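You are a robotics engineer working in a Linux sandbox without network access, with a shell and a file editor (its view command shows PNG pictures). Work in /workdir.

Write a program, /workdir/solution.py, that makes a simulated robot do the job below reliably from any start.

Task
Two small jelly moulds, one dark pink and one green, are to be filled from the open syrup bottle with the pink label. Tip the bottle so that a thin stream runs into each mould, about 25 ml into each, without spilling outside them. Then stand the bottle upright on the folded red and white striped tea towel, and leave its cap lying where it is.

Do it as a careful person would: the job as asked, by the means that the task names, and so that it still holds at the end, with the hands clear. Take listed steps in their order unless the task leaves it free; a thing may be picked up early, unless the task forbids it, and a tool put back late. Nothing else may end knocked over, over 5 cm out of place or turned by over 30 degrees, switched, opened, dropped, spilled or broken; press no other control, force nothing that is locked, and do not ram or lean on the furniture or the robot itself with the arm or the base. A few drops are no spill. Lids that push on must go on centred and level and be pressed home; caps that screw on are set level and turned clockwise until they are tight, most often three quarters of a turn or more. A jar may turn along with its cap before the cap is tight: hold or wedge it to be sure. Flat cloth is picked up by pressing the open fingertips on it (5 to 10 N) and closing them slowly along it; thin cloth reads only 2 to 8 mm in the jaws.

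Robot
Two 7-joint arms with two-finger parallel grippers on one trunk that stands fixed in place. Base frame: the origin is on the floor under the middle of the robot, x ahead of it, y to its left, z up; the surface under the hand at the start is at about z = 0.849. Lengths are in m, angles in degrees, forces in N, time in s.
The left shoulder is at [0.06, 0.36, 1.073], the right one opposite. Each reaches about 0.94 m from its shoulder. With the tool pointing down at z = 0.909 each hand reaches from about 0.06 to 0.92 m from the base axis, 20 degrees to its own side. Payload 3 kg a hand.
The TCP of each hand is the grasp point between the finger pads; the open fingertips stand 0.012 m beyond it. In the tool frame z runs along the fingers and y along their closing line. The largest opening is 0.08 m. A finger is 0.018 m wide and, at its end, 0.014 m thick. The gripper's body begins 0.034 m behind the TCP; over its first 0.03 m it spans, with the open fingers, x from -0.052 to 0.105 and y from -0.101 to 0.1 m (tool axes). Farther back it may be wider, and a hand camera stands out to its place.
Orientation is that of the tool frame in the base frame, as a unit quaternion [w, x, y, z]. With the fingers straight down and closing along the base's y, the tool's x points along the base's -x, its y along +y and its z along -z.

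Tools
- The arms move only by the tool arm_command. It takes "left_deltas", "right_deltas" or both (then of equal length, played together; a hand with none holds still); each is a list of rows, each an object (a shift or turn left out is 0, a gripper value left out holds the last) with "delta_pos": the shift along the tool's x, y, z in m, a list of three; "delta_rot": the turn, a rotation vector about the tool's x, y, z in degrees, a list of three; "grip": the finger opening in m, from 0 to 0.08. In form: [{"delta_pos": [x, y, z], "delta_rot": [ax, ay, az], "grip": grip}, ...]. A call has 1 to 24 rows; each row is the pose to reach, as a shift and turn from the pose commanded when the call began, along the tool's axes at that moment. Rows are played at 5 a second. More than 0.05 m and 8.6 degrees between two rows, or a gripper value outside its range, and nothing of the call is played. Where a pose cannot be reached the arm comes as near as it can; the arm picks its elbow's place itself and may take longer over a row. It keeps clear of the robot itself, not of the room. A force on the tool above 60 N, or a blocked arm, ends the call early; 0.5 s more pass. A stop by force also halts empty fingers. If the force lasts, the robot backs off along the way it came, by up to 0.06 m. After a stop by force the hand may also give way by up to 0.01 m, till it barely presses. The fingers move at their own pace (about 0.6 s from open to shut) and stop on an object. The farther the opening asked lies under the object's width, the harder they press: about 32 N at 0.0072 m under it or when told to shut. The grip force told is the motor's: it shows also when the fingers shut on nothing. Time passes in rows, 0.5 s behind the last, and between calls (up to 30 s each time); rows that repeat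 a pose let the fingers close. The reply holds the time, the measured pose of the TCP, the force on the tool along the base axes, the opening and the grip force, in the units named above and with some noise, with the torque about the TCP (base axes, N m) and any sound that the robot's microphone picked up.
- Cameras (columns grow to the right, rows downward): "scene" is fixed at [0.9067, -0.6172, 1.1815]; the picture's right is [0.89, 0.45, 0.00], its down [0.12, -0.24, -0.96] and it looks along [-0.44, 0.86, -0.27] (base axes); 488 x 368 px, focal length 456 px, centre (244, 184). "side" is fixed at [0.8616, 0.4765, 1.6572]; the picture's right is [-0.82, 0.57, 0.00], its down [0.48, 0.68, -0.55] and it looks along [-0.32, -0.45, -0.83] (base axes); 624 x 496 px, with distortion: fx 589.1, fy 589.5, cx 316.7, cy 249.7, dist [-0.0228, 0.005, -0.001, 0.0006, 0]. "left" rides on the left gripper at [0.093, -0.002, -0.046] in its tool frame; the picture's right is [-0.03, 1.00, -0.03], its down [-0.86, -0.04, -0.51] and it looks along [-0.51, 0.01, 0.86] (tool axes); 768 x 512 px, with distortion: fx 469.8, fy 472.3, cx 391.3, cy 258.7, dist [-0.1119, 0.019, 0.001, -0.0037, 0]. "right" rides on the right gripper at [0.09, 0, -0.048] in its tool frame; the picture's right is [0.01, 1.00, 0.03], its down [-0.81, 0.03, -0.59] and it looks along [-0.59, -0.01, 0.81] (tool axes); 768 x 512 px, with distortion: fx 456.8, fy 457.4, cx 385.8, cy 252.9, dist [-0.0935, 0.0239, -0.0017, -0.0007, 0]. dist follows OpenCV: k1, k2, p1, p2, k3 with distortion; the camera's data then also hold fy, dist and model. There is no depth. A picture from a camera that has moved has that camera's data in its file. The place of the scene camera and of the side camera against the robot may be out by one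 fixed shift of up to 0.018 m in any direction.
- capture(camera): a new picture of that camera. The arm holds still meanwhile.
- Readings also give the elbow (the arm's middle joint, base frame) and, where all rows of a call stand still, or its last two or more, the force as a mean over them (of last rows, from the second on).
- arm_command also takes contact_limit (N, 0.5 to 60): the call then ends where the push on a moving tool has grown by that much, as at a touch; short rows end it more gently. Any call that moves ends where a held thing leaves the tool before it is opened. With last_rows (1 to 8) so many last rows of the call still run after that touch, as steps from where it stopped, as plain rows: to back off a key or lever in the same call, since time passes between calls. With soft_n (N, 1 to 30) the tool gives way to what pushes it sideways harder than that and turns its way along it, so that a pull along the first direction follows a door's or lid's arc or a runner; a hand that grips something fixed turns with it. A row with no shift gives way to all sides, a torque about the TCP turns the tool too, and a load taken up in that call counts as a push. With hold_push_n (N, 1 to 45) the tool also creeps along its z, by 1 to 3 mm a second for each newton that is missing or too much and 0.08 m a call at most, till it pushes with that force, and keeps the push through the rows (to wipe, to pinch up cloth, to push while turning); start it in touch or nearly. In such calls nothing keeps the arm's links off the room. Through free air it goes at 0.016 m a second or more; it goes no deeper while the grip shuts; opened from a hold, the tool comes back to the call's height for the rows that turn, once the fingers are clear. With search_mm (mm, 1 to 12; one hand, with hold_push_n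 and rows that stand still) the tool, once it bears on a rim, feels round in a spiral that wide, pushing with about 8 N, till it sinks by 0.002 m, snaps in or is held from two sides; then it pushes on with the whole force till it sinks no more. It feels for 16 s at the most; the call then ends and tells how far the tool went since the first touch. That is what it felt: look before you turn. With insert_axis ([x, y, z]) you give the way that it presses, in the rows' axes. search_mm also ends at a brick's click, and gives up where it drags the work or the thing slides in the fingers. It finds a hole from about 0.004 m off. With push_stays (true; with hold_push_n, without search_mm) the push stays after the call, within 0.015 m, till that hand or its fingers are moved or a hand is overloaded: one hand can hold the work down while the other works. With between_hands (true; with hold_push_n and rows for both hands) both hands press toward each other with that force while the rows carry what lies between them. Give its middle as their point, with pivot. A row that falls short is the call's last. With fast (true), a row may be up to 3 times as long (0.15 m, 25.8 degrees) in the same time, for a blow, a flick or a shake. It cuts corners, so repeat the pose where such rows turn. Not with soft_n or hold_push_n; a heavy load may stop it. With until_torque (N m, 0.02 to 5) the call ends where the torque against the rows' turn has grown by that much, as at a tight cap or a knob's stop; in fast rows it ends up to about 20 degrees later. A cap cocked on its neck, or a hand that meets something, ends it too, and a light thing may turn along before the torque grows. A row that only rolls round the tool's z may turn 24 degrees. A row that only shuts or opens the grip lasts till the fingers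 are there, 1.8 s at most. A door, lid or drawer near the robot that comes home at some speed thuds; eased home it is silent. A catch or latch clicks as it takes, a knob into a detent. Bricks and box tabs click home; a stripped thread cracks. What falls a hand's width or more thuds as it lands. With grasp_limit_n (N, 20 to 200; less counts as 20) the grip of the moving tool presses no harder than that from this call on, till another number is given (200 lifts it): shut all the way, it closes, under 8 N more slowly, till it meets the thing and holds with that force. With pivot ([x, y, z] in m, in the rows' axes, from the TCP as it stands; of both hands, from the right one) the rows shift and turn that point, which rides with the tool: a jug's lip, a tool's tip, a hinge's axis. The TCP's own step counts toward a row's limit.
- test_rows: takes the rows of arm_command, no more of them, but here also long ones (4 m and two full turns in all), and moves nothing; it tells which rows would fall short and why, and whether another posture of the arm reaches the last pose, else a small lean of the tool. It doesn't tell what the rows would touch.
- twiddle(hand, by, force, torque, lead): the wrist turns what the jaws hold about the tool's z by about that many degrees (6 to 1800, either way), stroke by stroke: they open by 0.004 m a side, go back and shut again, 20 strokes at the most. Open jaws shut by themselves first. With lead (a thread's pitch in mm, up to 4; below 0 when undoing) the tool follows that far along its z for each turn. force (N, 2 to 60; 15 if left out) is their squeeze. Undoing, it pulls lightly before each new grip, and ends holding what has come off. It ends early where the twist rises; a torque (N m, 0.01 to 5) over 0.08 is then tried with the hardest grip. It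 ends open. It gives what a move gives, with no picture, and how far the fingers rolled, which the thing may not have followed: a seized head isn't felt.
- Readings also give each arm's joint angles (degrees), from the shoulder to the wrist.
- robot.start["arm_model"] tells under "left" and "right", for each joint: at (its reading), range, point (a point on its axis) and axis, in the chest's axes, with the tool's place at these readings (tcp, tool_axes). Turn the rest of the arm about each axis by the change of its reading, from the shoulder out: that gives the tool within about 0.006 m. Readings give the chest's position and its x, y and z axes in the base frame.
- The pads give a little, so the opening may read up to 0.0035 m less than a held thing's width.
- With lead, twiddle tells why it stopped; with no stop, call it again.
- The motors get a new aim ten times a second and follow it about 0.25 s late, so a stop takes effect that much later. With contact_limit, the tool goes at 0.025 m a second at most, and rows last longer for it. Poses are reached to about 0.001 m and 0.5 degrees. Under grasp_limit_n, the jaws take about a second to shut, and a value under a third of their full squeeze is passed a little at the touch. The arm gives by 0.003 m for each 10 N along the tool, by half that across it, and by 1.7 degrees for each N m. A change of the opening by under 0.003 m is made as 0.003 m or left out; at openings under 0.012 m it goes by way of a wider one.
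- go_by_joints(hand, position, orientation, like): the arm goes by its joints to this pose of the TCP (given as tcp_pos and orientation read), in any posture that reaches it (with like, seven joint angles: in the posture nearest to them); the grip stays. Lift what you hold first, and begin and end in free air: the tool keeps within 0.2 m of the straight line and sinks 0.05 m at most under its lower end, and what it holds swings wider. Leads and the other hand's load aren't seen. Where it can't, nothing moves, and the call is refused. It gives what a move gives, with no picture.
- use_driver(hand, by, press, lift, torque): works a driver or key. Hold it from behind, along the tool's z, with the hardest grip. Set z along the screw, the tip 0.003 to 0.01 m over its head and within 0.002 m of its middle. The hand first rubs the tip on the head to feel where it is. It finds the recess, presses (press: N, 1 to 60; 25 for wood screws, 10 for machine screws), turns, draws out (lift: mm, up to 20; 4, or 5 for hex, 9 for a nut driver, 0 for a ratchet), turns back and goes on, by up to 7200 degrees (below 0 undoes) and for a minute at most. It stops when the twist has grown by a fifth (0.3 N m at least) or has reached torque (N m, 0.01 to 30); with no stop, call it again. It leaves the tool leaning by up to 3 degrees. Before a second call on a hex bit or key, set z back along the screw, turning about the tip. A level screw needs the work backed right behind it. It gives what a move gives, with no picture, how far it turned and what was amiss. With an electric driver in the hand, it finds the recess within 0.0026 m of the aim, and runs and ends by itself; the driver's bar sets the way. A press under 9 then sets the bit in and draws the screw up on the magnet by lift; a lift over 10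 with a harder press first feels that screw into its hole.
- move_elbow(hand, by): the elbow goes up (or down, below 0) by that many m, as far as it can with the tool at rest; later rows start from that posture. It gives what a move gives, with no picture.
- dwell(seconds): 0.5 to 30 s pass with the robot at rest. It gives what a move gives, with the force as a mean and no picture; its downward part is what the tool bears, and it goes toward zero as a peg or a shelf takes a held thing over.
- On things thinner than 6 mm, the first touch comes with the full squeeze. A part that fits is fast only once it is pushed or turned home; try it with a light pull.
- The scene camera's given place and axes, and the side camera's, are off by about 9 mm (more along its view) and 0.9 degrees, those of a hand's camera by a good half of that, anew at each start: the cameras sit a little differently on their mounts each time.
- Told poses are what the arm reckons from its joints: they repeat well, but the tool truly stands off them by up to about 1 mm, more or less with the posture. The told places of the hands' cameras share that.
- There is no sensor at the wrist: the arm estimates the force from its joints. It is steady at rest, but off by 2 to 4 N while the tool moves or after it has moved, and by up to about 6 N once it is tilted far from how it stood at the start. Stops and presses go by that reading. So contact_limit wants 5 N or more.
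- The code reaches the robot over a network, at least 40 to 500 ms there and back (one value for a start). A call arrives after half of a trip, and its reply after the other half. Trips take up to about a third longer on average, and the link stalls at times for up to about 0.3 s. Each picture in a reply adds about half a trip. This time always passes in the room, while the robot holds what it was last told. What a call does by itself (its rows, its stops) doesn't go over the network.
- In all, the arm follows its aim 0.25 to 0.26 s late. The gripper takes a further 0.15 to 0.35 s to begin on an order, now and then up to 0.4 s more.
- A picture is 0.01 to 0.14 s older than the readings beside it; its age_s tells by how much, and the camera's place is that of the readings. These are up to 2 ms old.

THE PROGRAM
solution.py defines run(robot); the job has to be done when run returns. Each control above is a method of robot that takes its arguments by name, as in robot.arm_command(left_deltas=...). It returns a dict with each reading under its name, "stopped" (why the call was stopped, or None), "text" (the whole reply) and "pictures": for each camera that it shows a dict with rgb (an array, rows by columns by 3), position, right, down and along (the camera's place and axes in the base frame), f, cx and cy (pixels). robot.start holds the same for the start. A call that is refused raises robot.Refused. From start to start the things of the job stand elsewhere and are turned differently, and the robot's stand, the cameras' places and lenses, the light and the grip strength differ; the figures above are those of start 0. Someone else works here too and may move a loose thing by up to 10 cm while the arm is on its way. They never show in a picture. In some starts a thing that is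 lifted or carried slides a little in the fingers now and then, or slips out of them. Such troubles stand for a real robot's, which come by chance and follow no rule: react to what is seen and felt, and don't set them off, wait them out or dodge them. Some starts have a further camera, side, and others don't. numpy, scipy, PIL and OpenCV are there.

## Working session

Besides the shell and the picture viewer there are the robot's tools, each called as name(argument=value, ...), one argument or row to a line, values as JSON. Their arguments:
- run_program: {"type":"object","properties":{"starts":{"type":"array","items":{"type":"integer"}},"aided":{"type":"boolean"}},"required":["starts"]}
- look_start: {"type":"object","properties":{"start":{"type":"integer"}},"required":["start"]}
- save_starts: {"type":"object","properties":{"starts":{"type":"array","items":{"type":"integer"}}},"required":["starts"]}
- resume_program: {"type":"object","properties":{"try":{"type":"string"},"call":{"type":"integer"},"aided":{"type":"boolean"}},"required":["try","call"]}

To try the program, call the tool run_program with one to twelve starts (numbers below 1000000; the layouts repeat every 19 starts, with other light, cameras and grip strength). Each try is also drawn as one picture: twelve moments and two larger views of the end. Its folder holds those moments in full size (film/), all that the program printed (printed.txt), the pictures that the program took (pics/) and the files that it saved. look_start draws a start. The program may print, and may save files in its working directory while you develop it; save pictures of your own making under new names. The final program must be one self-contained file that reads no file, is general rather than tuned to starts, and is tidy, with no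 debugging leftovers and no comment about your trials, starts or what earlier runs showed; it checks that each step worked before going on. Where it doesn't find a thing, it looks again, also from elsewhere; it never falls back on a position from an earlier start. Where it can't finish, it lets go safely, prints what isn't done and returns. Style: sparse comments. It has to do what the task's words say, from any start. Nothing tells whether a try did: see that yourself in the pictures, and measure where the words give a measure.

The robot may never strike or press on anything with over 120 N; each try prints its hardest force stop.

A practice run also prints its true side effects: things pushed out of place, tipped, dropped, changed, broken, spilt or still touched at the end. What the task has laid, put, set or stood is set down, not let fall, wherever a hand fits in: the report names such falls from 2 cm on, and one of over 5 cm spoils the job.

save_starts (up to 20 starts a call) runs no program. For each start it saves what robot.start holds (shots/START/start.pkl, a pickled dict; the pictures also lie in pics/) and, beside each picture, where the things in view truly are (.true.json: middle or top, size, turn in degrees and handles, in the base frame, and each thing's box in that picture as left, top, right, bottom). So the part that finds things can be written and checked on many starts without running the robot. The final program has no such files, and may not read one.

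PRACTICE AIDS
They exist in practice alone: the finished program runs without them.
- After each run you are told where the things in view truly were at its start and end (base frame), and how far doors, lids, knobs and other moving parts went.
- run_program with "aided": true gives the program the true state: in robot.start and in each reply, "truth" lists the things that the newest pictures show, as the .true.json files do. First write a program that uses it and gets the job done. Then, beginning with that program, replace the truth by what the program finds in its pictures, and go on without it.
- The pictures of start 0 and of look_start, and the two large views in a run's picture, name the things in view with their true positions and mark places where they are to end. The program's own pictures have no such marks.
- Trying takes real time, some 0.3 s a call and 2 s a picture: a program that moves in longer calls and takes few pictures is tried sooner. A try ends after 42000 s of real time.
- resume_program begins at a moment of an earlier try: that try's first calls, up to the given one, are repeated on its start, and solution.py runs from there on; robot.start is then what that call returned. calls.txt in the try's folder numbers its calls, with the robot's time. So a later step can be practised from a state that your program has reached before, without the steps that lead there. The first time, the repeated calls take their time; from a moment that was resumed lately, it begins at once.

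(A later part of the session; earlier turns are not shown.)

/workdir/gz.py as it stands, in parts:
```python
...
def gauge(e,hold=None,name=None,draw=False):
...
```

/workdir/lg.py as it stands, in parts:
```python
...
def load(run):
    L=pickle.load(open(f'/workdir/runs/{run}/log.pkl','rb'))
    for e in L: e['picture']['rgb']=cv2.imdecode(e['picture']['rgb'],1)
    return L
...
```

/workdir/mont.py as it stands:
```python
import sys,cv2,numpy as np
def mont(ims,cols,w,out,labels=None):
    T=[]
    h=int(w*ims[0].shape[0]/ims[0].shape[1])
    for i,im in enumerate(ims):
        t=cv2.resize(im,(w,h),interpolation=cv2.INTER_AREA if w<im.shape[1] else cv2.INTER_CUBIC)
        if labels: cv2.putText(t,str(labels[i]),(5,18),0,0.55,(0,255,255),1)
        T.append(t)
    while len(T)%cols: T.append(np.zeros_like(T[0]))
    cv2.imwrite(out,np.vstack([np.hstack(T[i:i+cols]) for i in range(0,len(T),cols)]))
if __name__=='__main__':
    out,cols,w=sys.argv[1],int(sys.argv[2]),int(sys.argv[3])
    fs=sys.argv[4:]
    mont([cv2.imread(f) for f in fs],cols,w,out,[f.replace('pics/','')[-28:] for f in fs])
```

```bash
cd /workdir && cat p5_plan.py p6_job.py
```

```text
Step = namedtuple("Step", "kind hand goal azimuth option")
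Beam = namedtuple("Beam", "joints cost steps")


def tipped_axes(azimuth, skew, tilt):
    return rotation(np.radians(tilt) * np.cross(UP, heading(azimuth + skew))) @ tool_axes(azimuth)


def approach_path(grip, azimuth):
    """Tool poses from above and behind a standing bottle down to the grasp."""
    return [pose(grip - back * heading(azimuth) + up * UP, tool_axes(azimuth, pitch))
            for back, up, pitch in ((0.13, 0.17, 25), (0.13, 0.06, 5), (0.07, 0.015, 0), (0.0, 0.0, 0))]


def standing_pose(foot, azimuth, hold):
    return pose(foot, tool_axes(azimuth)) @ np.linalg.inv(hold)


def pouring_pose(rim, azimuth, skew, tilt, hold, scale):
    """Tool pose that brings the lip over the rim's centre, as low as bottle and gripper allow."""
    way, axes = heading(azimuth + skew), tipped_axes(azimuth, skew, tilt)
    spoke = axes @ tool_axes(azimuth).T @ way
    short = (BOTTLE_H + hold[0, 3]) * (1 - np.sin(np.radians(min(tilt + 5, 90))))
    lip = rim + UP * LIP_GAP + way * (0.002 - short)
    foot = lip - scale * (BOTTLE_H * axes[:, 0] + NECK_R * spoke)
    tool = pose(foot, axes) @ np.linalg.inv(hold)
    lowest = min(foot[2] + BODY_R * scale * spoke[2], (apply(tool, GRIPPER[:, :3])[:, 2] - GRIPPER[:, 3]).min())
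    floor = rim[2] - RIM_Z * scale + np.interp(tilt, (60, 78), (CARRY_GAP, POUR_GAP))
    return shifted(tool, UP * max(floor - lowest, 0))


class Planner:
    """Picks hands and headings by playing many choices through the arm's model."""

    AZIMUTHS = range(-135, 136, 15)
    WIDTH = 14

    def __init__(self, arms, world):
        self.arms, self.world, self.failed = arms, world, []

    def rest_of_robot(self, hand):
        other = self.arms[HANDS[1 - HANDS.index(hand)]]
        columns = [arm.shoulder - UP * down for arm in self.arms.values() for down in (0, 0.1, 0.2)]
        limbs = other.chain.balls(other.chain.frames(other.joints()))[0, :-len(GRIPPER)]
        gripper = apply(other.aim, [(0.03, y, -0.05) for y in (-0.03, 0.03)])
        return cKDTree(np.vstack([columns, limbs, gripper]))

    def strain(self, chain, joints, frames, posts, rest, hold):
        """How near each posture comes to joint limits and obstacles; above 1 is too near."""
        world, balls, radii = self.world, chain.balls(frames), chain.radii
        if hold is not None:
            bottle = frames[:, 6] @ chain.tool @ hold
            balls = np.hstack([balls, bottle[:, None, :3, 3] + bottle[:, None, :3, 0] * [[0.03], [0.07], [0.11]]])
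            radii = np.append(radii, [BODY_R] * 3)
        bottoms = balls[..., 2] - radii
        slack = np.degrees(np.minimum(joints - chain.low, chain.high - joints))
        beside = np.hypot(balls[..., :1] - posts[:, 0], balls[..., 1:2] - posts[:, 1]) - posts[:, 2]
        around = np.hypot(np.maximum(beside, 0), np.maximum(balls[..., 2:] - posts[:, 3], 0)).min(2) - radii
        body = rest.query(balls[:, 6:], distance_upper_bound=0.3)[0] - radii[6:] - 0.09
        margins = [(slack.min(1), 4, 18),
                   (bottoms[:, :len(chain.radii) - len(GRIPPER)].min(1) - world.table, 0.022, 0.045),
                   (bottoms.min(1) - world.table, -0.01, 0.0),
                   (world.table + HEADROOM - (balls[..., 2] + radii).max(1), 0.0, 0.025),
                   (world.free_radius() - (np.hypot(balls[..., 0], balls[..., 1]) + radii).max(1), 0.0, 0.04),
                   (around.min(1), 0.0, 0.004),
                   (body.min(1), 0.02, 0.08)]
        return np.max([np.maximum((easy - margin) / (easy - least), 0) for margin, least, easy in margins], axis=0)

    def follow(self, hand, joints, paths, posts, hold=None):
        """End postures and costs of moving along the paths; the cost is infinite where it fails."""
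        chain, joints, rest = self.arms[hand].chain, np.array(joints), self.rest_of_robot(hand)
        frames = chain.frames(joints)
        here = frames[:, 6] @ chain.tool
        strain, travel = np.zeros((2, len(joints)))
        for goals in np.swapaxes(paths, 0, 1):
            shifts, turns = change(here, goals)
            counts = np.ceil(np.maximum(np.linalg.norm(shifts, axis=1) / 0.05, np.linalg.norm(turns, axis=1) / 0.2))
            strain[np.linalg.norm(turns, axis=1) > 2.95] = np.inf  # a half turn might go either way round
            for i in range(1, int(counts.max()) + 1):
                live = np.flatnonzero((strain <= 1) & (counts >= i))
                if not len(live):
                    break
                part = i / counts[live, None]
                aims, before = changed(here[live], shifts[live] * part, turns[live] * part), joints[live]
                for _ in range(2):
                    joints[live] = chain.towards(joints[live], frames[live], aims)
                    frames[live] = chain.frames(joints[live])
                stride = np.linalg.norm(joints[live] - before, axis=1)
                miss = np.linalg.norm((frames[live, 6] @ chain.tool - aims)[:, :3, 3], axis=1)
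                travel[live] += stride
                strain[live] = np.max([strain[live], stride / 0.3 - 1.5, miss / 0.004,
                                       self.strain(chain, joints[live], frames[live], posts, rest, hold)], axis=0)
            here = goals
        return joints, np.where(strain <= 1, strain ** 2 + 0.04 * travel, np.inf)

    def extend(self, beam, choices, posts, hold=None):
        """The best ways to go on from a beam by one of the (step, path) choices."""
        if not beam.steps:
            return beam
        steps, paths = zip(*choices)
        old, new = np.divmod(np.arange(len(beam.steps) * len(steps)), len(steps))
        joints, cost = self.follow(steps[0].hand, beam.joints[old], np.array(paths)[new], posts, hold)
        repeats = [sum(bad[:3] == step[:3] and abs(bad.azimuth - step.azimuth) < 20 for bad in self.failed)
                   for step in steps]
        cost += beam.cost[old] + 0.2 * np.array(repeats)[new]
        kept = []
        for i in np.argsort(cost)[:np.isfinite(cost).sum()]:
            if len(kept) < self.WIDTH and all(np.linalg.norm(joints[i] - joints[k]) > 0.2 for k in kept):
                kept.append(i)
        return Beam(joints[kept], cost[kept], [beam.steps[old[i]] + [steps[new[i]]] for i in kept])

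    def posts(self, moulds, bottle=None):
        """Upright cylinders to keep clear of, as (x, y, radius, top)."""
        posts = [(*self.world.place(name)[:2], RIM_R + 0.012, self.world.table + RIM_Z + 0.01) for name in moulds]
        if bottle is not None:
            posts.append((*bottle[:2], BODY_R - 0.002, bottle[2] + BOTTLE_H + 0.03))
        return np.array(posts + [(0, 0, 0.1, 3)])

    def picks(self, beam, hand, foot):
        paths = {azimuth: approach_path(foot + UP * self.arms[hand].grip_z, azimuth) for azimuth in self.AZIMUTHS}
        choices = [(Step("pick", hand, None, azimuth, None), path + [shifted(path[-1], UP * CARRY_GAP)])
                   for azimuth, path in paths.items()]
        return self.extend(beam, choices, self.posts(MOULDS, foot))

    def pours(self, beam, hand, name, hold):
        rim, scale = self.world.rim(name), self.world.scale
        choices = [(Step("pour", hand, name, azimuth, skew),
                    [pouring_pose(rim, azimuth, skew, tilt, hold, scale) for tilt in (0, 45, 78, 90, 108, 65, 0)])
                   for azimuth, skew in product(self.AZIMUTHS, (-46, -35, 35, 46))]
        return self.extend(beam, choices, self.posts(set(MOULDS) - {name}), hold)

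    def places(self, beam, hand, goal, feet, hold):
        """Ways to stand the bottle on the first of these spots that is within reach."""
        for foot in feet:
            grip = foot + UP * self.arms[hand].grip_z
            choices = [(Step("place", hand, goal, azimuth, foot),
                        [standing_pose(foot + UP * up, azimuth, hold) for up in (CARRY_GAP, 0)]
                        + approach_path(grip, azimuth)[2::-2]) for azimuth in self.AZIMUTHS]
            ways = self.extend(beam, choices, self.posts(MOULDS))
            if ways.steps:
                return [(ways.cost[0], ways.steps[0])]
        return []

    def rounds(self, beam, hand, empty, hold):
        """The beams after each order of pours that this hand can make, with the number of moulds left."""
        if beam.steps:
            yield len(empty), hand, hold, beam
            for name in empty:
                yield from self.rounds(self.pours(beam, hand, name, hold), hand, set(empty) - {name}, hold)

    def next_step(self, empty):
        """First step of the best plan: straight to the towel if one hand can do it all, else via the counter."""
        world, rounds = self.world, []
        holders = [arm for arm in self.arms.values() if arm.hold is not None]
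        for arm in holders or self.arms.values():
            beam, hold = Beam(arm.joints(), np.zeros(1), [[]]), arm.hold
            if hold is None:
                beam = self.picks(beam, arm.hand, world.place("bottle"))
                hold = pose([-arm.grip_z, 0, 0], np.eye(3))
            rounds += self.rounds(beam, arm.hand, empty, hold)
        towel, plans = world.place("towel"), []
        for left, hand, hold, beam in rounds:
            if not left:
                nearer = heading(bearing(self.arms[hand].shoulder - towel))
                offsets = (0, 0.01, 0.018, 0.026, 0.034) if towel[1] * self.arms[hand].side >= 0 else (0, 0.01)
                plans += self.places(beam, hand, "towel", [towel + nearer * offset for offset in offsets], hold)
        if not plans:
            spots = world.bare_spots([arm.shoulder for arm in self.arms.values()])
            for left, hand, hold, beam in rounds:
                plans += [(cost + 10 * left, steps) for cost, steps in self.places(beam, hand, "counter", spots, hold)]
        if not plans:
            raise GiveUp("no way was found for the arms to go on")
        return min(plans, key=lambda plan: plan[0])[1][0]

    def way_down(self, arm):
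        """The step that stands the held bottle back where it stood, or on any bare place."""
        former, spots = self.world.place("bottle"), self.world.bare_spots([arm.shoulder])
        if self.world.room_at(former) > 0.05:
            spots.insert(0, former)
        for _, steps in self.places(Beam(arm.joints(), np.zeros(1), [[]]), arm.hand, "counter", spots, arm.hold):
            return steps[0]
        raise GiveUp("there is no place for the bottle")

    def try_paths(self, arm, paths):
        """End postures and costs of paths that begin where the arm is."""
        known = self.world.known()
        stands = "bottle" in known and all(other.hold is None for other in self.arms.values())
        posts = self.posts(known & set(MOULDS), self.world.place("bottle") if stands else None)
        return self.follow(arm.hand, arm.joints().repeat(len(paths), 0), np.array(paths), posts, arm.hold)

    def can_go(self, arm, goal):
        return np.isfinite(self.try_paths(arm, [[goal]])[1][0])

    def way_home(self, arm):
        """A path home that unwinds the wrist the right way round."""
        paths = [[pose(arm.aim[:3, 3] + part * (arm.home - arm.aim)[:3, 3], tool_axes(azimuth, pitch)), arm.home]
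                 for part, azimuth, pitch in product((0.1, 0.5, 0.9), (-135, -90, -45, 45, 90, 135, 180), (60, 90))]
        joints, costs = self.try_paths(arm, paths)
        return paths[(costs + 0.1 * np.abs(joints[:, 2::2]).sum(1)).argmin()] if costs.min() < np.inf else [arm.home]

    def viewpoints(self, arm, target, pitches=(60, 75, 95)):
        """Well-spread tool poses from which the camera has the target in view, the easiest first."""
        if arm.hold is None:
            stances = [(tool_axes(azimuth, pitch), 0, 0.32) for azimuth, pitch in product(range(0, 360, 15), pitches)]
            target = target + UP * BOTTLE_H / 2
        else:
            stances = [(tipped_axes(azimuth, skew, 45), -np.sign(skew) * 0.6, distance)
                       for azimuth, skew, distance in product(self.AZIMUTHS, (-45, -10, 10, 45), (0.38, 0.45))]
        goals = [pose(target - axes @ apply(arm.camera, distance * unit([aside, 0, 1])), axes)
                 for axes, aside, distance in stances]
        goals = [goal for goal in goals if np.linalg.norm(change(arm.aim, goal)[1]) < 2.6]
        costs, chosen = self.try_paths(arm, [[goal] for goal in goals])[1], []
        for i in np.argsort(costs)[:np.isfinite(costs).sum()]:
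            if all(np.linalg.norm(change(goals[i], other)[1]) > (1.2 if arm.hold is None else 0.6) for other in chosen):
                chosen.append(goals[i])
        return chosen


def look_holding(arm, world, measure=True):
    """A view past the held bottle; on the way, checks how it sits in the fingers."""
    view, tool = arm.view(world), arm.tool()
    bottle = tool @ arm.hold
    found = find_held(view, bottle, world.scale) if measure else None
    if found is not None:
        bottle, arm.hold = found, np.linalg.inv(tool) @ found
    return view.without_bottle(bottle[:3, 3], bottle[:3, 0], world.scale, 0.001)


class Pour:
    """Tips the held bottle over one mould while the same hand's camera reads the level."""

    LOOK_TILT, AIM_TILT, DRY_TILT, LAST_TILT = 50, 65, 76, 116
    STREAM = 2.5  # ml a second

    def __init__(self, arm, world, step):
        self.arm, self.world, self.step = arm, world, step
        self.planned = self.rim = world.rim(step.goal)
        self.tilt = 0.0

    def pose_at(self, tilt):
        return pouring_pose(self.rim, self.step.azimuth, self.step.option, tilt, self.arm.hold, self.world.scale)

    def tip(self, tilt, per_row=6.0, wait_rows=0):
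        tilts = np.linspace(self.tilt, tilt, int(abs(tilt - self.tilt) / per_row) + 2)
        self.tilt = tilt
        if not self.arm.play([self.pose_at(t) for t in [tilts[0]] * wait_rows + list(tilts[1:])]):
            raise Setback("the arm was held up while tipping the bottle")

    def straighten(self):
        if self.arm.hold is not None:
            self.tilt = np.degrees(np.arccos(min((self.arm.aim @ self.arm.hold)[2, 0], 1)))
            self.tip(0)

    def inspect(self, tilt):
        """Centres on the mould from a tilt that doesn't pour, and gives the millilitres in it."""
        self.tip(tilt)
        view, name = look_holding(self.arm, self.world), self.step.goal
        if not self.world.notice(view, [name], bottle_stands=False):
            raise Setback(f"the {name} mould isn't where it was", name)
        if flat_distance(self.world.rim(name), self.planned) > 0.02:
            raise Setback(f"the {name} mould has moved")
        self.rim = self.world.rim(name)
        return self.gauge(view)

    def gauge(self, view):
        name = self.step.goal
        fit = fit_part(view, name, self.rim, self.world.scale, 0.004)
        if fit is None or fit.quality < 0.4 or np.linalg.norm(fit.centre - self.rim) > 0.009:
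            raise Setback(f"the {name} mould isn't under the lip", name)
        volume = syrup_volume(view, fit.centre, self.world.scale)
        if volume is None:
            raise Setback(f"the level in the {name} mould is out of sight")
        return volume

    def fill(self, first_tilt):
        """Feeds a thin stream till the dose is reached; gives the last tilt at which nothing ran yet."""
        self.tip(first_tilt, per_row=3.0)
        times, volumes, onset = [], [], first_tilt
        while self.tilt < self.LAST_TILT and len(times) < 120:
            times.append(self.arm.reading["clock"])
            volumes.append(max([self.gauge(look_holding(self.arm, self.world, measure=False))] + volumes[-1:]))
            cycle = np.median(np.diff(times[-6:])) if len(times) > 1 else 1.0
            running = np.array(volumes) > volumes[0] + 1.5
            more, flow = 0.5 * min(cycle, 1.5), 0.0
            if running[-1]:
                flow = (volumes[-1] - np.interp(times[-1] - 1.5, times, volumes)) / 1.5
                flow = flow if running[-2] else max(flow, self.STREAM)
                ml_per_degree = np.interp(self.tilt, (94, 100, 106), (10, 6, 3))
                more = np.clip((2 * self.STREAM - flow) * min(cycle, 1.5) / ml_per_degree, -1.5, 1.5)
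            else:
                onset = self.tilt
            # The stream goes on while the picture arrives and the arm begins to follow.
            missing = DOSE - volumes[-1] - flow * (0.6 * cycle - 0.15)
            if missing < max(flow * cycle, 2.0):
                self.tip(self.DRY_TILT, 7.0, round(5 * np.clip(missing / max(flow, 1.0), 0, 2.5)))
                break
            self.tip(self.tilt + more)
        return onset


class Job:
    def __init__(self, robot):
        self.robot, self.world = robot, World()
        self.arms = {hand: Arm(robot, hand) for hand in HANDS}
        self.planner = Planner(self.arms, self.world)
        self.empty, self.on_towel = set(MOULDS), False
        self.first_tilt, self.sighted_in = 84.0, set()
        self.busy, self.lost = None, set()

    def work(self):
        self.survey()
        for _ in range(30):
            try:
                self.recover()
                self.take(self.planner.next_step(self.empty))
            except Setback as setback:
                print(f"Planning anew: {setback.args[0]}.")
                self.lost.update(setback.args[1:])
            if self.on_towel:
                return
        raise GiveUp("too many steps went wrong")

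    def take(self, step):
        self.busy = self.arms[step.hand]
        self.planner.failed.append(step)
        {"pick": self.pick, "pour": self.pour, "place": self.place}[step.kind](self.busy, step)
        self.planner.failed.pop()

    def recover(self):
        """Puts down a bottle that has slid too far, draws back an empty hand, and finds what is lost."""
        arm = self.busy
        if arm and arm.hold is not None and -arm.hold[0, 3] > SHOULDER_Z:
            foot = (arm.aim @ arm.hold)[:3, 3]
            if foot[2] > self.world.ground(foot)[2] + 0.008:
                self.take(self.planner.way_down(arm))
            else:
                arm.hold = None
        if arm and arm.hold is None and row_count(arm.aim, arm.home) > 0.5:
            if arm.read("opening") < OPEN - 0.005:
                self.release(arm, self.world.ground(arm.aim[:3, 3]))
                self.lost.add("bottle")
            self.withdraw(arm)
        for thing in sorted(self.lost):
            self.find_again(arm, thing)
            self.lost.discard(thing)

    def survey(self):
        world = self.world
        views = [arm.view(world, self.robot.start["pictures"][arm.hand]) for arm in self.arms.values()]
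        for arm in self.arms.values():
            self.go_home(arm)
        views += [arm.view(world) for arm in self.arms.values()]
        self.study(views)
        for (ahead, aside, yaw), arm in product(SURVEY, self.arms.values()):
            if world.known() == set(THINGS):
                return
            arm.glide(pose(arm.home[:3, 3] + [ahead, aside * arm.side, 0], tool_axes(180 + yaw * arm.side, 90)))
            self.study([arm.view(world)])
            arm.glide(arm.home)
        if world.known() != set(THINGS):
            raise GiveUp("not found: " + ", ".join(sorted(set(THINGS) - world.known())))

    def study(self, views):
        """The moulds give the counter's height, which the search for the other things needs."""
        world, height_known = self.world, self.world.table is not None
        world.overviews += views
        for view in views:
            world.notice(view, MOULDS)
        for view in views if height_known else world.overviews:
            world.notice(view, ["bottle", "towel"])

    def release(self, arm, foot):
        arm.hold = None
        arm.grip(OPEN)
        self.world.expect_bottle(foot)

    def withdraw(self, arm):
        """Backs away from the bottle, if the fingers are near it, and goes home."""
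        gap = flat_distance(arm.aim[:3, 3], self.world.place("bottle"))
        if gap < 0.06 and arm.aim[2, 3] < self.world.table + BOTTLE_H + 0.03:
            arm.glide(shifted(arm.aim, -0.07 * heading(bearing(arm.aim[:3, 2]))), 0.5)
        self.go_home(arm)

    def go_home(self, arm):
        risen = shifted(arm.aim, UP * (arm.home - arm.aim)[2, 3])
        if risen[2, 3] > arm.aim[2, 3] + 0.02:
            with suppress(Setback):
                arm.glide(risen)
        turned = np.linalg.norm(change(arm.aim, arm.home)[1]) > 0.5
        for goal in self.planner.way_home(arm) if turned and self.world.table is not None else [arm.home]:
            arm.glide(goal)

    def look_for(self, arm, thing, views=1):
        """Looks at the thing's last known place from several sides; False if it stays unseen."""
        back, holding, seen = arm.aim, arm.hold is not None, 0
        stands = all(other.hold is None for other in self.arms.values())
        target = self.world.place(thing)
        goals = self.planner.viewpoints(arm, target)
        if len(goals) < 2 and not holding:
            goals += self.planner.viewpoints(arm, target, pitches=(20, 40))
        for goal in goals[:4]:
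            arm.glide(goal)
            view = look_holding(arm, self.world) if holding else arm.view(self.world)
            seen += thing in self.world.notice(view, THINGS if stands else THINGS[1:], stands)
            arm.glide(back)
            if seen == views:
                break
        return seen > 0

    def find_again(self, arm, thing):
        if not any(self.look_for(other, thing) for other in sorted(self.arms.values(), key=lambda a: a is not arm)):
            raise GiveUp(f"lost from sight: {thing}")

    def pick(self, arm, step):
        world = self.world
        if arm.hand not in self.sighted_in:
            # Views from two sides show how this hand's camera sits on its mount.
            self.sighted_in.add(arm.hand)
            if not self.look_for(arm, "bottle", views=2):
                raise Setback("the bottle isn't where it was", "bottle")
            return
        planned = world.place("bottle")
        for stage, pace in enumerate((1.0, 0.8, 0.6, 0.5)):
            arm.glide(approach_path(world.place("bottle") + UP * arm.grip_z, step.azimuth)[stage], pace)
            if stage < 3:
                seen = world.notice(arm.view(world), THINGS[:3] if stage == 0 else ["bottle"])
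                if "bottle" not in seen or flat_distance(world.place("bottle"), planned) > 0.02:
                    raise Setback("the bottle isn't where it was", "bottle")
        arm.grip(0.0, grasp_limit_n=SQUEEZE)
        if abs(arm.read("opening") + 0.002 - 2 * BODY_R * world.scale) > 0.007:
            raise Setback("the fingers didn't close on the bottle")
        arm.hold, arm.width = pose([-arm.grip_z, 0, 0], np.eye(3)), arm.read("opening")
        arm.glide(shifted(arm.aim, UP * CARRY_GAP), 0.4)
        look_holding(arm, world)

    def pour(self, arm, step):
        pour = Pour(arm, self.world, step)
        arm.glide(pour.pose_at(0), 0.8)
        try:
            volume = pour.inspect(Pour.LOOK_TILT)
            for _ in range(3):
                if volume > DOSE - 3:
                    break
                pour.inspect(Pour.AIM_TILT)
                self.first_tilt = max(self.first_tilt, pour.fill(self.first_tilt) - 3)
                pour.tip(Pour.DRY_TILT, wait_rows=3)
                volume = pour.inspect(Pour.LOOK_TILT)
        finally:
            pour.straighten()
        if volume < DOSE - 5:
            raise GiveUp(f"only {volume:.0f} ml ran into the {step.goal} mould")
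        print(f"The {step.goal} mould holds about {volume:.1f} ml.")
        self.empty.discard(step.goal)

    def place(self, arm, step):
        world, foot = self.world, step.option
        arm.glide(standing_pose(np.append(foot[:2], world.table + CARRY_GAP), step.azimuth, arm.hold), 0.8)
        if step.goal == "towel":
            planned = world.place("towel")
            self.look_for(arm, "towel")
            moved = world.place("towel") - planned
            there = standing_pose(foot + moved, step.azimuth, arm.hold)
            if np.linalg.norm(moved) < 0.03 and self.planner.can_go(arm, there):
                foot = foot + moved
            elif flat_distance(foot, world.towel) > 0.036 or np.linalg.norm(moved) > 0.02:
                raise Setback("the towel isn't where it was")
        look_holding(arm, world)
        self.set_down(arm, foot, step.azimuth)
        seen = world.notice(arm.view(world), ["bottle", "towel"])
        with suppress(Setback):
            self.go_home(arm)
        if "bottle" not in seen:
            self.find_again(arm, "bottle")
        self.on_towel = step.goal == "towel" and flat_distance(world.place("bottle"), world.towel) < 0.055

    def set_down(self, arm, foot, azimuth):
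        """Lowers the bottle till it stands, lets go only if that is at the height expected, and backs away."""
        above = standing_pose(foot + UP * 0.022, azimuth, arm.hold)
        arm.glide(above, 0.5)
        depths = np.cumsum(np.repeat([0.003, 0.0012, 0.003], [6, 10, 4]))
        touched = not arm.play([shifted(above, -UP * depth) for depth in depths], contact_limit=7)
        if not touched or abs((arm.tool() @ arm.hold)[2, 3] - foot[2]) > 0.007:
            arm.glide(shifted(above, UP * 0.02), 0.5)
            raise Setback("the bottle didn't come to rest as expected")
        self.release(arm, foot)
        arm.glide(shifted(arm.aim, -0.06 * heading(azimuth)), 0.5)
        arm.glide(approach_path(foot + UP * arm.grip_z, azimuth)[0])

    def let_go(self):
        """Stands a held bottle on the counter and takes the hands away."""
        for arm in self.arms.values():
            for _ in range(3):
                with suppress(Setback, GiveUp, self.robot.Refused):
                    if arm.hold is not None:
                        self.place(arm, self.planner.way_down(arm))
                    arm.grip(OPEN)
                    self.go_home(arm)
                    break


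def run(robot):
    job = Job(robot)
    try:
        job.work()
        print("Done: both moulds are filled and the bottle stands on the towel.")
    except (GiveUp, Setback, robot.Refused) as trouble:
        undone = [f"the {name} mould isn't filled" for name in sorted(job.empty)] + ["the bottle isn't on the towel"]
        print(f"Not done ({trouble.args[0]}): {', '.join(undone)}.")
        job.let_go()
```

```bash
cd /workdir; ls runs; cat tr.py; cat devwrap.py
```

```text
002_start5
003_start5
004_start5
005_start5
006_start5
009_start0
009_start14
009_start3
010_start1
010_start11
010_start12
010_start13
010_start14
010_start18
010_start2
010_start4
010_start6
010_start7
010_start8
010_start9
011_start12
012_start20
012_start21
012_start26
012_start28
012_start30
012_start31
012_start32
013_start21
013_start31
014_start31
015_start20
015_start21
015_start26
015_start28
015_start32
015_start7
016_start60
016_start61
016_start62
016_start63
016_start65
016_start67
016_start71
016_start72
import sys,re
for run in sys.argv[1:]:
    print('==',run); buf=[]
    for l in open(f'/workdir/runs/{run}/trace.txt'):
        m=re.match(r'\s*([\d.]+)\s+\d+ #(\d+) tilt ([\d.]+) real [\d.]+ V ([-\d.]+)',l)
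        if m:
            if float(m[4])==0 and all(b.endswith(':0.0') for b in buf): buf=[]
            buf.append((f'#{m[2]}@{float(m[1]):.0f}s ' if not buf else '')+f'{float(m[3]):.1f}:{m[4]}'); continue
        if re.search('anew|Not done|SHORT|left the tool|TRUE|END|NONE|holds about',l):
            if buf: print('   ',' '.join(buf)); buf=[]
            print(l.rstrip()[:150])


import pickle, time, traceback
np.set_printoptions(precision=1, suppress=True, linewidth=200)
LOG, TRUE, NOW = [], {}, {}
NAMES = {'table rose syrup bottle': 'bottle', 'pink jelly mould': 'pink', 'green jelly mould': 'green', 'folded tea towel': 'towel'}
def P(*a): print(f"{NOW.get('clock', 0):6.1f} {time.time() - NOW['t0']:5.0f}", *a, flush=True, file=NOW['f'])
_print = print
def print(*a, **k):
    _print(*a, **k)
    if not k: P('>>', *a)
class Spy:
    def __init__(s, robot): s.r, s.start, s.Refused = robot, robot.start, robot.Refused; s.take(robot.start); NOW['n'] = 0
    def take(s, r):
        for t in r.get('truth') or []:
            if t['name'] in NAMES:
                n = NAMES[t['name']]
                if n in TRUE and not (n == 'bottle' and NOW.get('held')) and flat_distance(t['centre'], TRUE[n]['centre']) > 0.003: P('TRUE MOVE', n, (np.array(t['centre']) - TRUE[n]['centre']) * 1000)
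                TRUE[n] = t
        if 'clock' in r: NOW['clock'] = r['clock']; NOW['last'] = {k: v for k, v in r.items() if k not in ('pictures', 'text', 'truth')}
        if r.get('stopped'): P('STOPPED', r['stopped'][:60], r['left_force'], r['right_force'])
    def __getattr__(s, name):
        def call(**kw):
            r = getattr(s.r, name)(**kw); NOW['n'] += 1; s.take(r)
            if name == 'capture':
                p = dict(r['pictures'][kw['camera']]); p['rgb'] = cv2.imencode('.png', p['rgb'])[1]; j = NOW['job']; a = j.arms[kw['camera']]
                LOG.append(dict(n=NOW['n'], hand=kw['camera'], picture=p, last=NOW['last'], true=dict(TRUE), fix=j.world.fixes[a.hand], hold=a.hold, tool=a.tool(), table=j.world.table, scale=j.world.scale, places={k: j.world.place(k) for k in j.world.known()}, step=NOW.get('step')))
            return r
        return call
def wrap(cls, name, after):
    f = getattr(cls, name)
    def g(s, *a, **k):
        r = f(s, *a, **k); after(s, r, *a); return r
    setattr(cls, name, g)
def err(w, n): return (w.place(n)[:2] - TRUE[n]['centre'][:2]) * 1000 if n in TRUE else w.place(n)[:2] * 1000
def on_notice(w, seen, view, things, *a):
    z = [TRUE[n]['foot_top_z'][0] for n in MOULDS if n in TRUE] or [0]
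    P(f'#{len(LOG) - 1}', view.hand[0], *[f'{n}{err(w, n)}' if n in seen else f'-{n}' for n in things], f'z{1000 * ((w.table or 0) - z[0]):.1f} s{w.scale:.3f} n{len(w.spots)}', w.fixes[view.hand] * 1000)
wrap(World, 'notice', on_notice)
def on_step(p, step, *a): assert len(p.failed) < 5; NOW['step'] = tuple(step); P('STEP', f"call {NOW['n']}", *step[:4], step[4] if step.kind != 'place' else step[4] * 1000)
wrap(Planner, 'next_step', on_step)
wrap(Job, '__init__', lambda j, r, *a: NOW.update(job=j))
wrap(Pour, 'gauge', lambda p, v, *a: P(f'#{len(LOG) - 1} tilt {p.tilt:.2f} real {np.degrees(np.arccos((p.arm.tool() @ p.arm.hold)[2, 0])):.2f} V {v:.1f}'))
def on_grip(a, r, o): NOW['held'] = o == 0; P('grip', a.read('opening'), a.read('grip_force'), 'z', round(a.grip_z, 4), a.read('force'), 'foot', None if a.hold is None else ((a.tool() @ a.hold)[2, 3] - NOW['job'].world.table) * 1000); TRUE.pop('bottle', 0)
wrap(Arm, 'grip', on_grip)
wrap(Arm, 'play', lambda a, ok, poses, *r: ok or a.reading['stopped'] or P('SHORT', a.aim[:3, 3] * 1000, [x * k for x, k in zip(change(poses[-1], a.aim), (1000, 57.3))], a.read('joint angles')))
_find_held = find_held
def find_held(view, expected, scale):
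    b = _find_held(view, expected, scale); a = NOW['job'].arms[view.hand]
    h = None if b is None else np.linalg.inv(a.tool()) @ b
    P(f'#{len(LOG) - 1} held', *(['NONE'] if b is None else [apply(h, [a.grip_z, 0, 0]) * 1000, np.degrees(h[1:3, 0])]), a.read('opening'))
    return b
if DRY:
    def dry_fill(s, first):
        s.tip(DRY); s.gauge(look_holding(s.arm, s.world, False)); s.done = True
        return 0
    Pour.fill = dry_fill; Pour.DRY_TILT = min(DRY, Pour.DRY_TILT); _inspect = Pour.inspect
    Pour.inspect = lambda s, t: 25.0 if getattr(s, 'done', 0) else _inspect(s, t)
_run = run
def run(robot):
    LOG.clear(); TRUE.clear(); NOW.clear(); NOW['t0'] = time.time(); NOW['f'] = open('trace.txt', 'w')
    try: _run(Spy(robot))
    except Exception: print(traceback.format_exc())
    finally: P('END', 'tilt', TRUE.get('bottle', {}).get('tilt')); pickle.dump(LOG, open('log.pkl', 'wb'))
```

```bash
cd /workdir && python3 tr.py 016_start{60,61,62,63,65,67,71,72}
```

```text
== 016_start60
    #25@83s 94.4:0.0 95.1:5.5 95.3:10.7 95.5:14.5 95.8:16.7 96.4:20.6 50.0:25.3
  99.4   735 >> The pink mould holds about 25.3 ml.
    #41@120s 96.2:0.0 96.9:1.9 97.3:5.6 97.8:9.5 98.2:13.4 98.6:17.0 99.1:21.3 50.0:25.2
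 137.3  1438 >> The green mould holds about 25.2 ml.
 173.0  1575 END tilt 0
== 016_start61
    #32@74s 94.0:0.0 94.4:1.8 94.6:5.0 94.8:6.3 95.1:8.5 95.4:11.2 95.6:13.3 95.8:15.1 96.1:17.1 96.4:19.5 96.7:21.6 97.0:24.1 50.0:23.1
  90.9   708 >> The pink mould holds about 23.1 ml.
    #60@112s 96.8:0.0 97.3:1.8 97.6:5.6 97.8:7.0 98.1:9.3 98.5:11.3 98.8:13.0 99.2:15.7 99.5:17.2 99.9:19.4 100.3:21.2 100.8:23.1 50.0:26.2
 129.5  1339 >> The green mould holds about 26.2 ml.
 162.6  1435 END tilt 0
== 016_start62
    #22@90s 92.0:0.0 92.8:1.9 93.1:4.4 93.7:6.4 94.2:11.8 94.5:16.6 95.0:20.9 50.0:24.0
 111.8   720 >> The pink mould holds about 24.0 ml.
    #40@139s 94.8:0.0 95.5:5.1 95.9:9.0 96.3:12.7 96.9:17.7 97.3:20.5 98.0:25.6 50.0:28.6
 159.8  1536 >> The green mould holds about 28.6 ml.
 180.6  1615 TRUE MOVE towel [ 6. -4.  0.]
 197.8  1640 END tilt 1
== 016_start63
    #24@76s 94.2:0.0 95.0:1.9 95.4:7.8 95.7:12.7 96.0:16.2 96.4:19.0 97.0:23.4 50.0:25.5
  93.2   690 >> The green mould holds about 25.5 ml.
    #42@118s 97.0:0.0 97.8:2.7 98.2:7.1 98.7:10.6 99.3:14.6 99.8:18.8 50.0:23.0
 135.5  1415 >> The pink mould holds about 23.0 ml.
 168.5  1532 END tilt 0
== 016_start65
    #24@83s 93.7:0.0 94.4:2.0 94.8:6.2 95.1:9.5 95.6:13.1 96.0:17.2 96.4:20.1 96.8:23.7 50.0:25.7
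 101.1   773 >> The pink mould holds about 25.7 ml.
    #43@124s 96.4:0.0 97.1:2.0 97.5:5.4 98.1:8.9 98.6:12.8 99.0:16.5 99.6:19.7 50.0:24.5
 142.9  1591 >> The green mould holds about 24.5 ml.
 177.5  1685 END tilt 0
== 016_start67
    #25@86s 93.8:0.0 94.5:2.1 94.9:6.5 95.2:10.5 95.5:14.0 95.9:17.1 96.4:21.6 50.0:24.4
 102.9   798 >> The green mould holds about 24.4 ml.
    #43@127s 96.3:0.0 97.0:2.9 97.4:3.8 98.2:7.6 98.7:14.3 98.8:15.0 99.6:19.3 50.0:29.4
 145.9  1585 >> The pink mould holds about 29.4 ml.
 177.9  1690 END tilt 0
== 016_start71
    #25@72s 94.1:0.0 94.8:4.3 95.1:9.7 95.3:13.4 95.6:14.7 96.2:19.8 50.0:23.7
  87.5   669 >> The pink mould holds about 23.7 ml.
    #49@174s 95.6:0.0 96.3:2.1 96.7:6.0 97.1:8.5 97.6:12.4 98.0:15.3 98.5:19.3 98.9:22.4 50.0:26.6
 192.1  1587 >> The green mould holds about 26.6 ml.
 268.9  1832 END tilt 1
== 016_start72
    #32@77s 93.9:0.0 94.3:1.8 94.5:4.9 94.8:6.5 95.0:8.2 95.3:10.6 95.5:12.0 95.8:14.6 96.1:16.0 96.4:18.7 96.7:20.5 96.9:23.8 50.0:22.7
  93.5   679 >> The pink mould holds about 22.7 ml.
    #60@115s 96.8:0.0 97.2:1.8 97.5:4.9 97.7:6.0 98.1:7.7 98.5:9.8 98.8:12.3 99.1:14.2 99.5:16.4 99.8:17.7 100.3:19.8 100.8:21.2 101.2:23.5 50.0:26.2
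 132.8  1322 >> The green mould holds about 26.2 ml.
 166.1  1432 END tilt 1
```

```bash
cd /workdir && cat gz.py lg.py; grep -n "V 2[0-9]" runs/016_start67/trace.txt; grep -n "V 2[0-9]" runs/016_start61/trace.txt; sed -n 55,75p runs/016_start67/trace.txt
```

```text
from lg import *
from scipy.optimize import brentq
def vol(h,s): r=FLOOR_R+(INNER_R-FLOOR_R)*h/DEPTH; return 1e6*s**3*np.pi*h/3*(FLOOR_R**2+FLOOR_R*r+r*r)
def gauge(e,hold=None,name=None,draw=False):
    v=view_of(e); s=e['scale']; n=name or e['step'][2]; hold=e['hold'] if hold is None else hold
    if hold is not None: b=e['tool']@hold; v=v.without_bottle(b[:3,3],b[:3,0],s,.001)
    rim=e['places'][n]+UP*RIM_Z*s; f=fit_part(v,n,rim,s,.004)
    if f is None: return None,None,None
    V=syrup_volume(v,f.centre,s); im=None
    if draw:
        im=img(e); px=v.pixels(f.centre+s*revolve(CUP[:1])); lo=np.int32(np.maximum(px.min(0)-10,0)); hi=np.int32(np.minimum(px.max(0)+10,[768,512]))
        k=400/max(hi-lo); im=cv2.warpAffine(im,np.float32([[k,0,-k*lo[0]],[0,k,-k*lo[1]]]),(400,400),flags=cv2.INTER_CUBIC)
        dots(im,(px-lo)*k,(255,0,0))
        if V:
            h=brentq(lambda h:vol(h,s)-V,0,.03); dots(im,(v.pixels(f.centre+s*revolve([(FLOOR_R+(INNER_R-FLOOR_R)*h/DEPTH,h-DEPTH)]))-lo)*k,(0,255,255))
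    return V,f,im
if __name__=='__main__':
  ims=[];lab=[]; D={}
  for run,show in (('013_start21',(18,19,47,49,36,37,44,46)),('013_start31',(26,28,29,43))):
    L=load(run); h=L[8]['hold']; rows=[]
    for i,e in enumerate(L):
        if e['hold'] is None or e['step'][0]!='pour': continue
        V,f,im=gauge(e,h,draw=i in show); tilt=np.degrees(np.arccos((e['tool']@h)[2,0]))
        rows.append((i,e['last']['clock'],tilt,V or 0))
        if V or f is None or f.quality<.8: print(f"#{i} {e['last']['clock']:.1f} {tilt:.1f} {V and round(V,1)} q{f and f.quality:.2f}",end=' | ')
        if i in show: ims.append(im); lab.append(f'{i} {V:.1f}')
    print(); D[run]=np.array(rows)
  pickle.dump(D,open('pours.pkl','wb')); mont(ims,4,400,'v/a.png',lab)
import pickle,sys,types
exec(''.join(open(f'/workdir/{f}').read() for f in ('p1_base.py','p2_vision.py','p3_world.py','p4_arm.py','p5_plan.py','p6_job.py')))
from mont import mont
np.set_printoptions(precision=1,suppress=True,linewidth=200)
def load(run):
    L=pickle.load(open(f'/workdir/runs/{run}/log.pkl','rb'))
    for e in L: e['picture']['rgb']=cv2.imdecode(e['picture']['rgb'],1)
    return L
def view_of(e):
    v=View(e['picture'],e['hand'],e['fix']); inner=e['last'][e['hand']+'_opening']/2-0.002
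    outline=((inner,0.012),(inner+0.016,0.012),(inner,-0.04),(inner+0.03,-0.04))
    for side in (-1,1): v.hide(apply(e['tool'],[(x,side*y,z) for x in (-0.011,0.011) for y,z in outline]),0.004)
    return v
def img(e,g=0.7): return np.ascontiguousarray(np.uint8(255*(e['picture']['rgb'][...,::-1]/255)**g))
def dots(im,px,col=(0,255,0),r=1):
    for p in np.reshape(px,(-1,2)): cv2.circle(im,(int(round(p[0])),int(round(p[1]))),r,col,-1)
if __name__=='__main__':
    ims=[];lab=[]
    for a in sys.argv[3:]:
        run,idx=a.split(':'); L=load(run)
        for i in eval(f'np.r_[{idx.replace("-",":")}]'): ims.append(img(L[i])); lab.append(f'{run} #{i}')
    mont(ims,int(sys.argv[1]),int(sys.argv[2]),'/workdir/v/a.png',lab)
47:  94.1   625 #31 tilt 96.39 real 96.32 V 21.6
50:  99.8   748 #32 tilt 50.00 real 49.77 V 24.4
76: 142.8  1540 #50 tilt 50.00 real 50.12 V 29.4
57:  83.1   555 #42 tilt 96.70 real 96.80 V 21.6
58:  84.0   575 #43 tilt 96.98 real 96.80 V 24.1
61:  88.3   655 #44 tilt 50.00 real 50.25 V 23.1
93: 121.0  1159 #70 tilt 100.33 real 100.50 V 21.2
94: 121.9  1183 #71 tilt 100.77 real 100.50 V 23.1
97: 127.0  1292 #72 tilt 50.00 real 49.83 V 26.2
 110.8   853 #33 tilt 50.00 real 50.12 V 0.0
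 112.8   863 #34 held [0. 0. 0.] [ 0. -0.] 0.0552
 112.8   863 #34 l pink[-0.5  1.4] z-2.1 s1.027 n3 [-4.1  3.3  0.7 -0.4 -4.3 -6.6]
 112.8   863 #34 tilt 65.00 real 64.90 V 0.0
 115.9   890 #35 tilt 90.78 real 90.85 V 0.0
 117.4   913 #36 tilt 91.28 real 91.26 V 0.0
 118.8   938 #37 tilt 92.03 real 91.99 V 0.0
 120.2   964 #38 tilt 92.75 real 92.84 V 0.0
 121.7  1002 #39 tilt 93.45 real 93.28 V 0.0
 123.1  1025 #40 tilt 94.18 real 94.38 V 0.0
 124.5  1047 #41 tilt 94.88 real 94.74 V 0.0
 126.0  1065 #42 tilt 95.58 real 95.60 V 0.0
 127.4  1111 #43 tilt 96.28 real 96.43 V 0.0
 128.8  1144 #44 tilt 96.98 real 96.79 V 2.9
 130.3  1182 #45 tilt 97.41 real 97.41 V 3.8
 131.7  1230 #46 tilt 98.21 real 98.18 V 7.6
 133.1  1276 #47 tilt 98.67 real 98.72 V 14.3
 134.5  1328 #48 tilt 98.75 real 98.72 V 15.0
 136.0  1376 #49 tilt 99.61 real 99.81 V 19.3
 142.8  1540 #50 held [ 0.  0. -0.] [ 0. -0.] 0.0552
 142.8  1540 #50 l pink[-0.5  1.4] z-2.1 s1.027 n3 [-4.1  3.3  0.7 -0.5 -4.3 -6.5]
```

```bash
cd /workdir && cat > t28.py <<'EOF'
from gz import *
ims=[];lab=[]
for run,show in (('016_start67',(32,44,45,46,47,48,49,50)),('016_start61',(42,43,44,72)),('016_start62',(45,46,47,29))):
    L=load(run)
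    for i in show:
        V,f,im=gauge(L[i],draw=True); ims.append(im); lab.append(f'{run[-2:]} {i} {V:.1f} q{f.quality:.2f}')
mont(ims,4,400,'v/a.png',lab)
EOF
python3 t28.py
```

```text
(no output)
```

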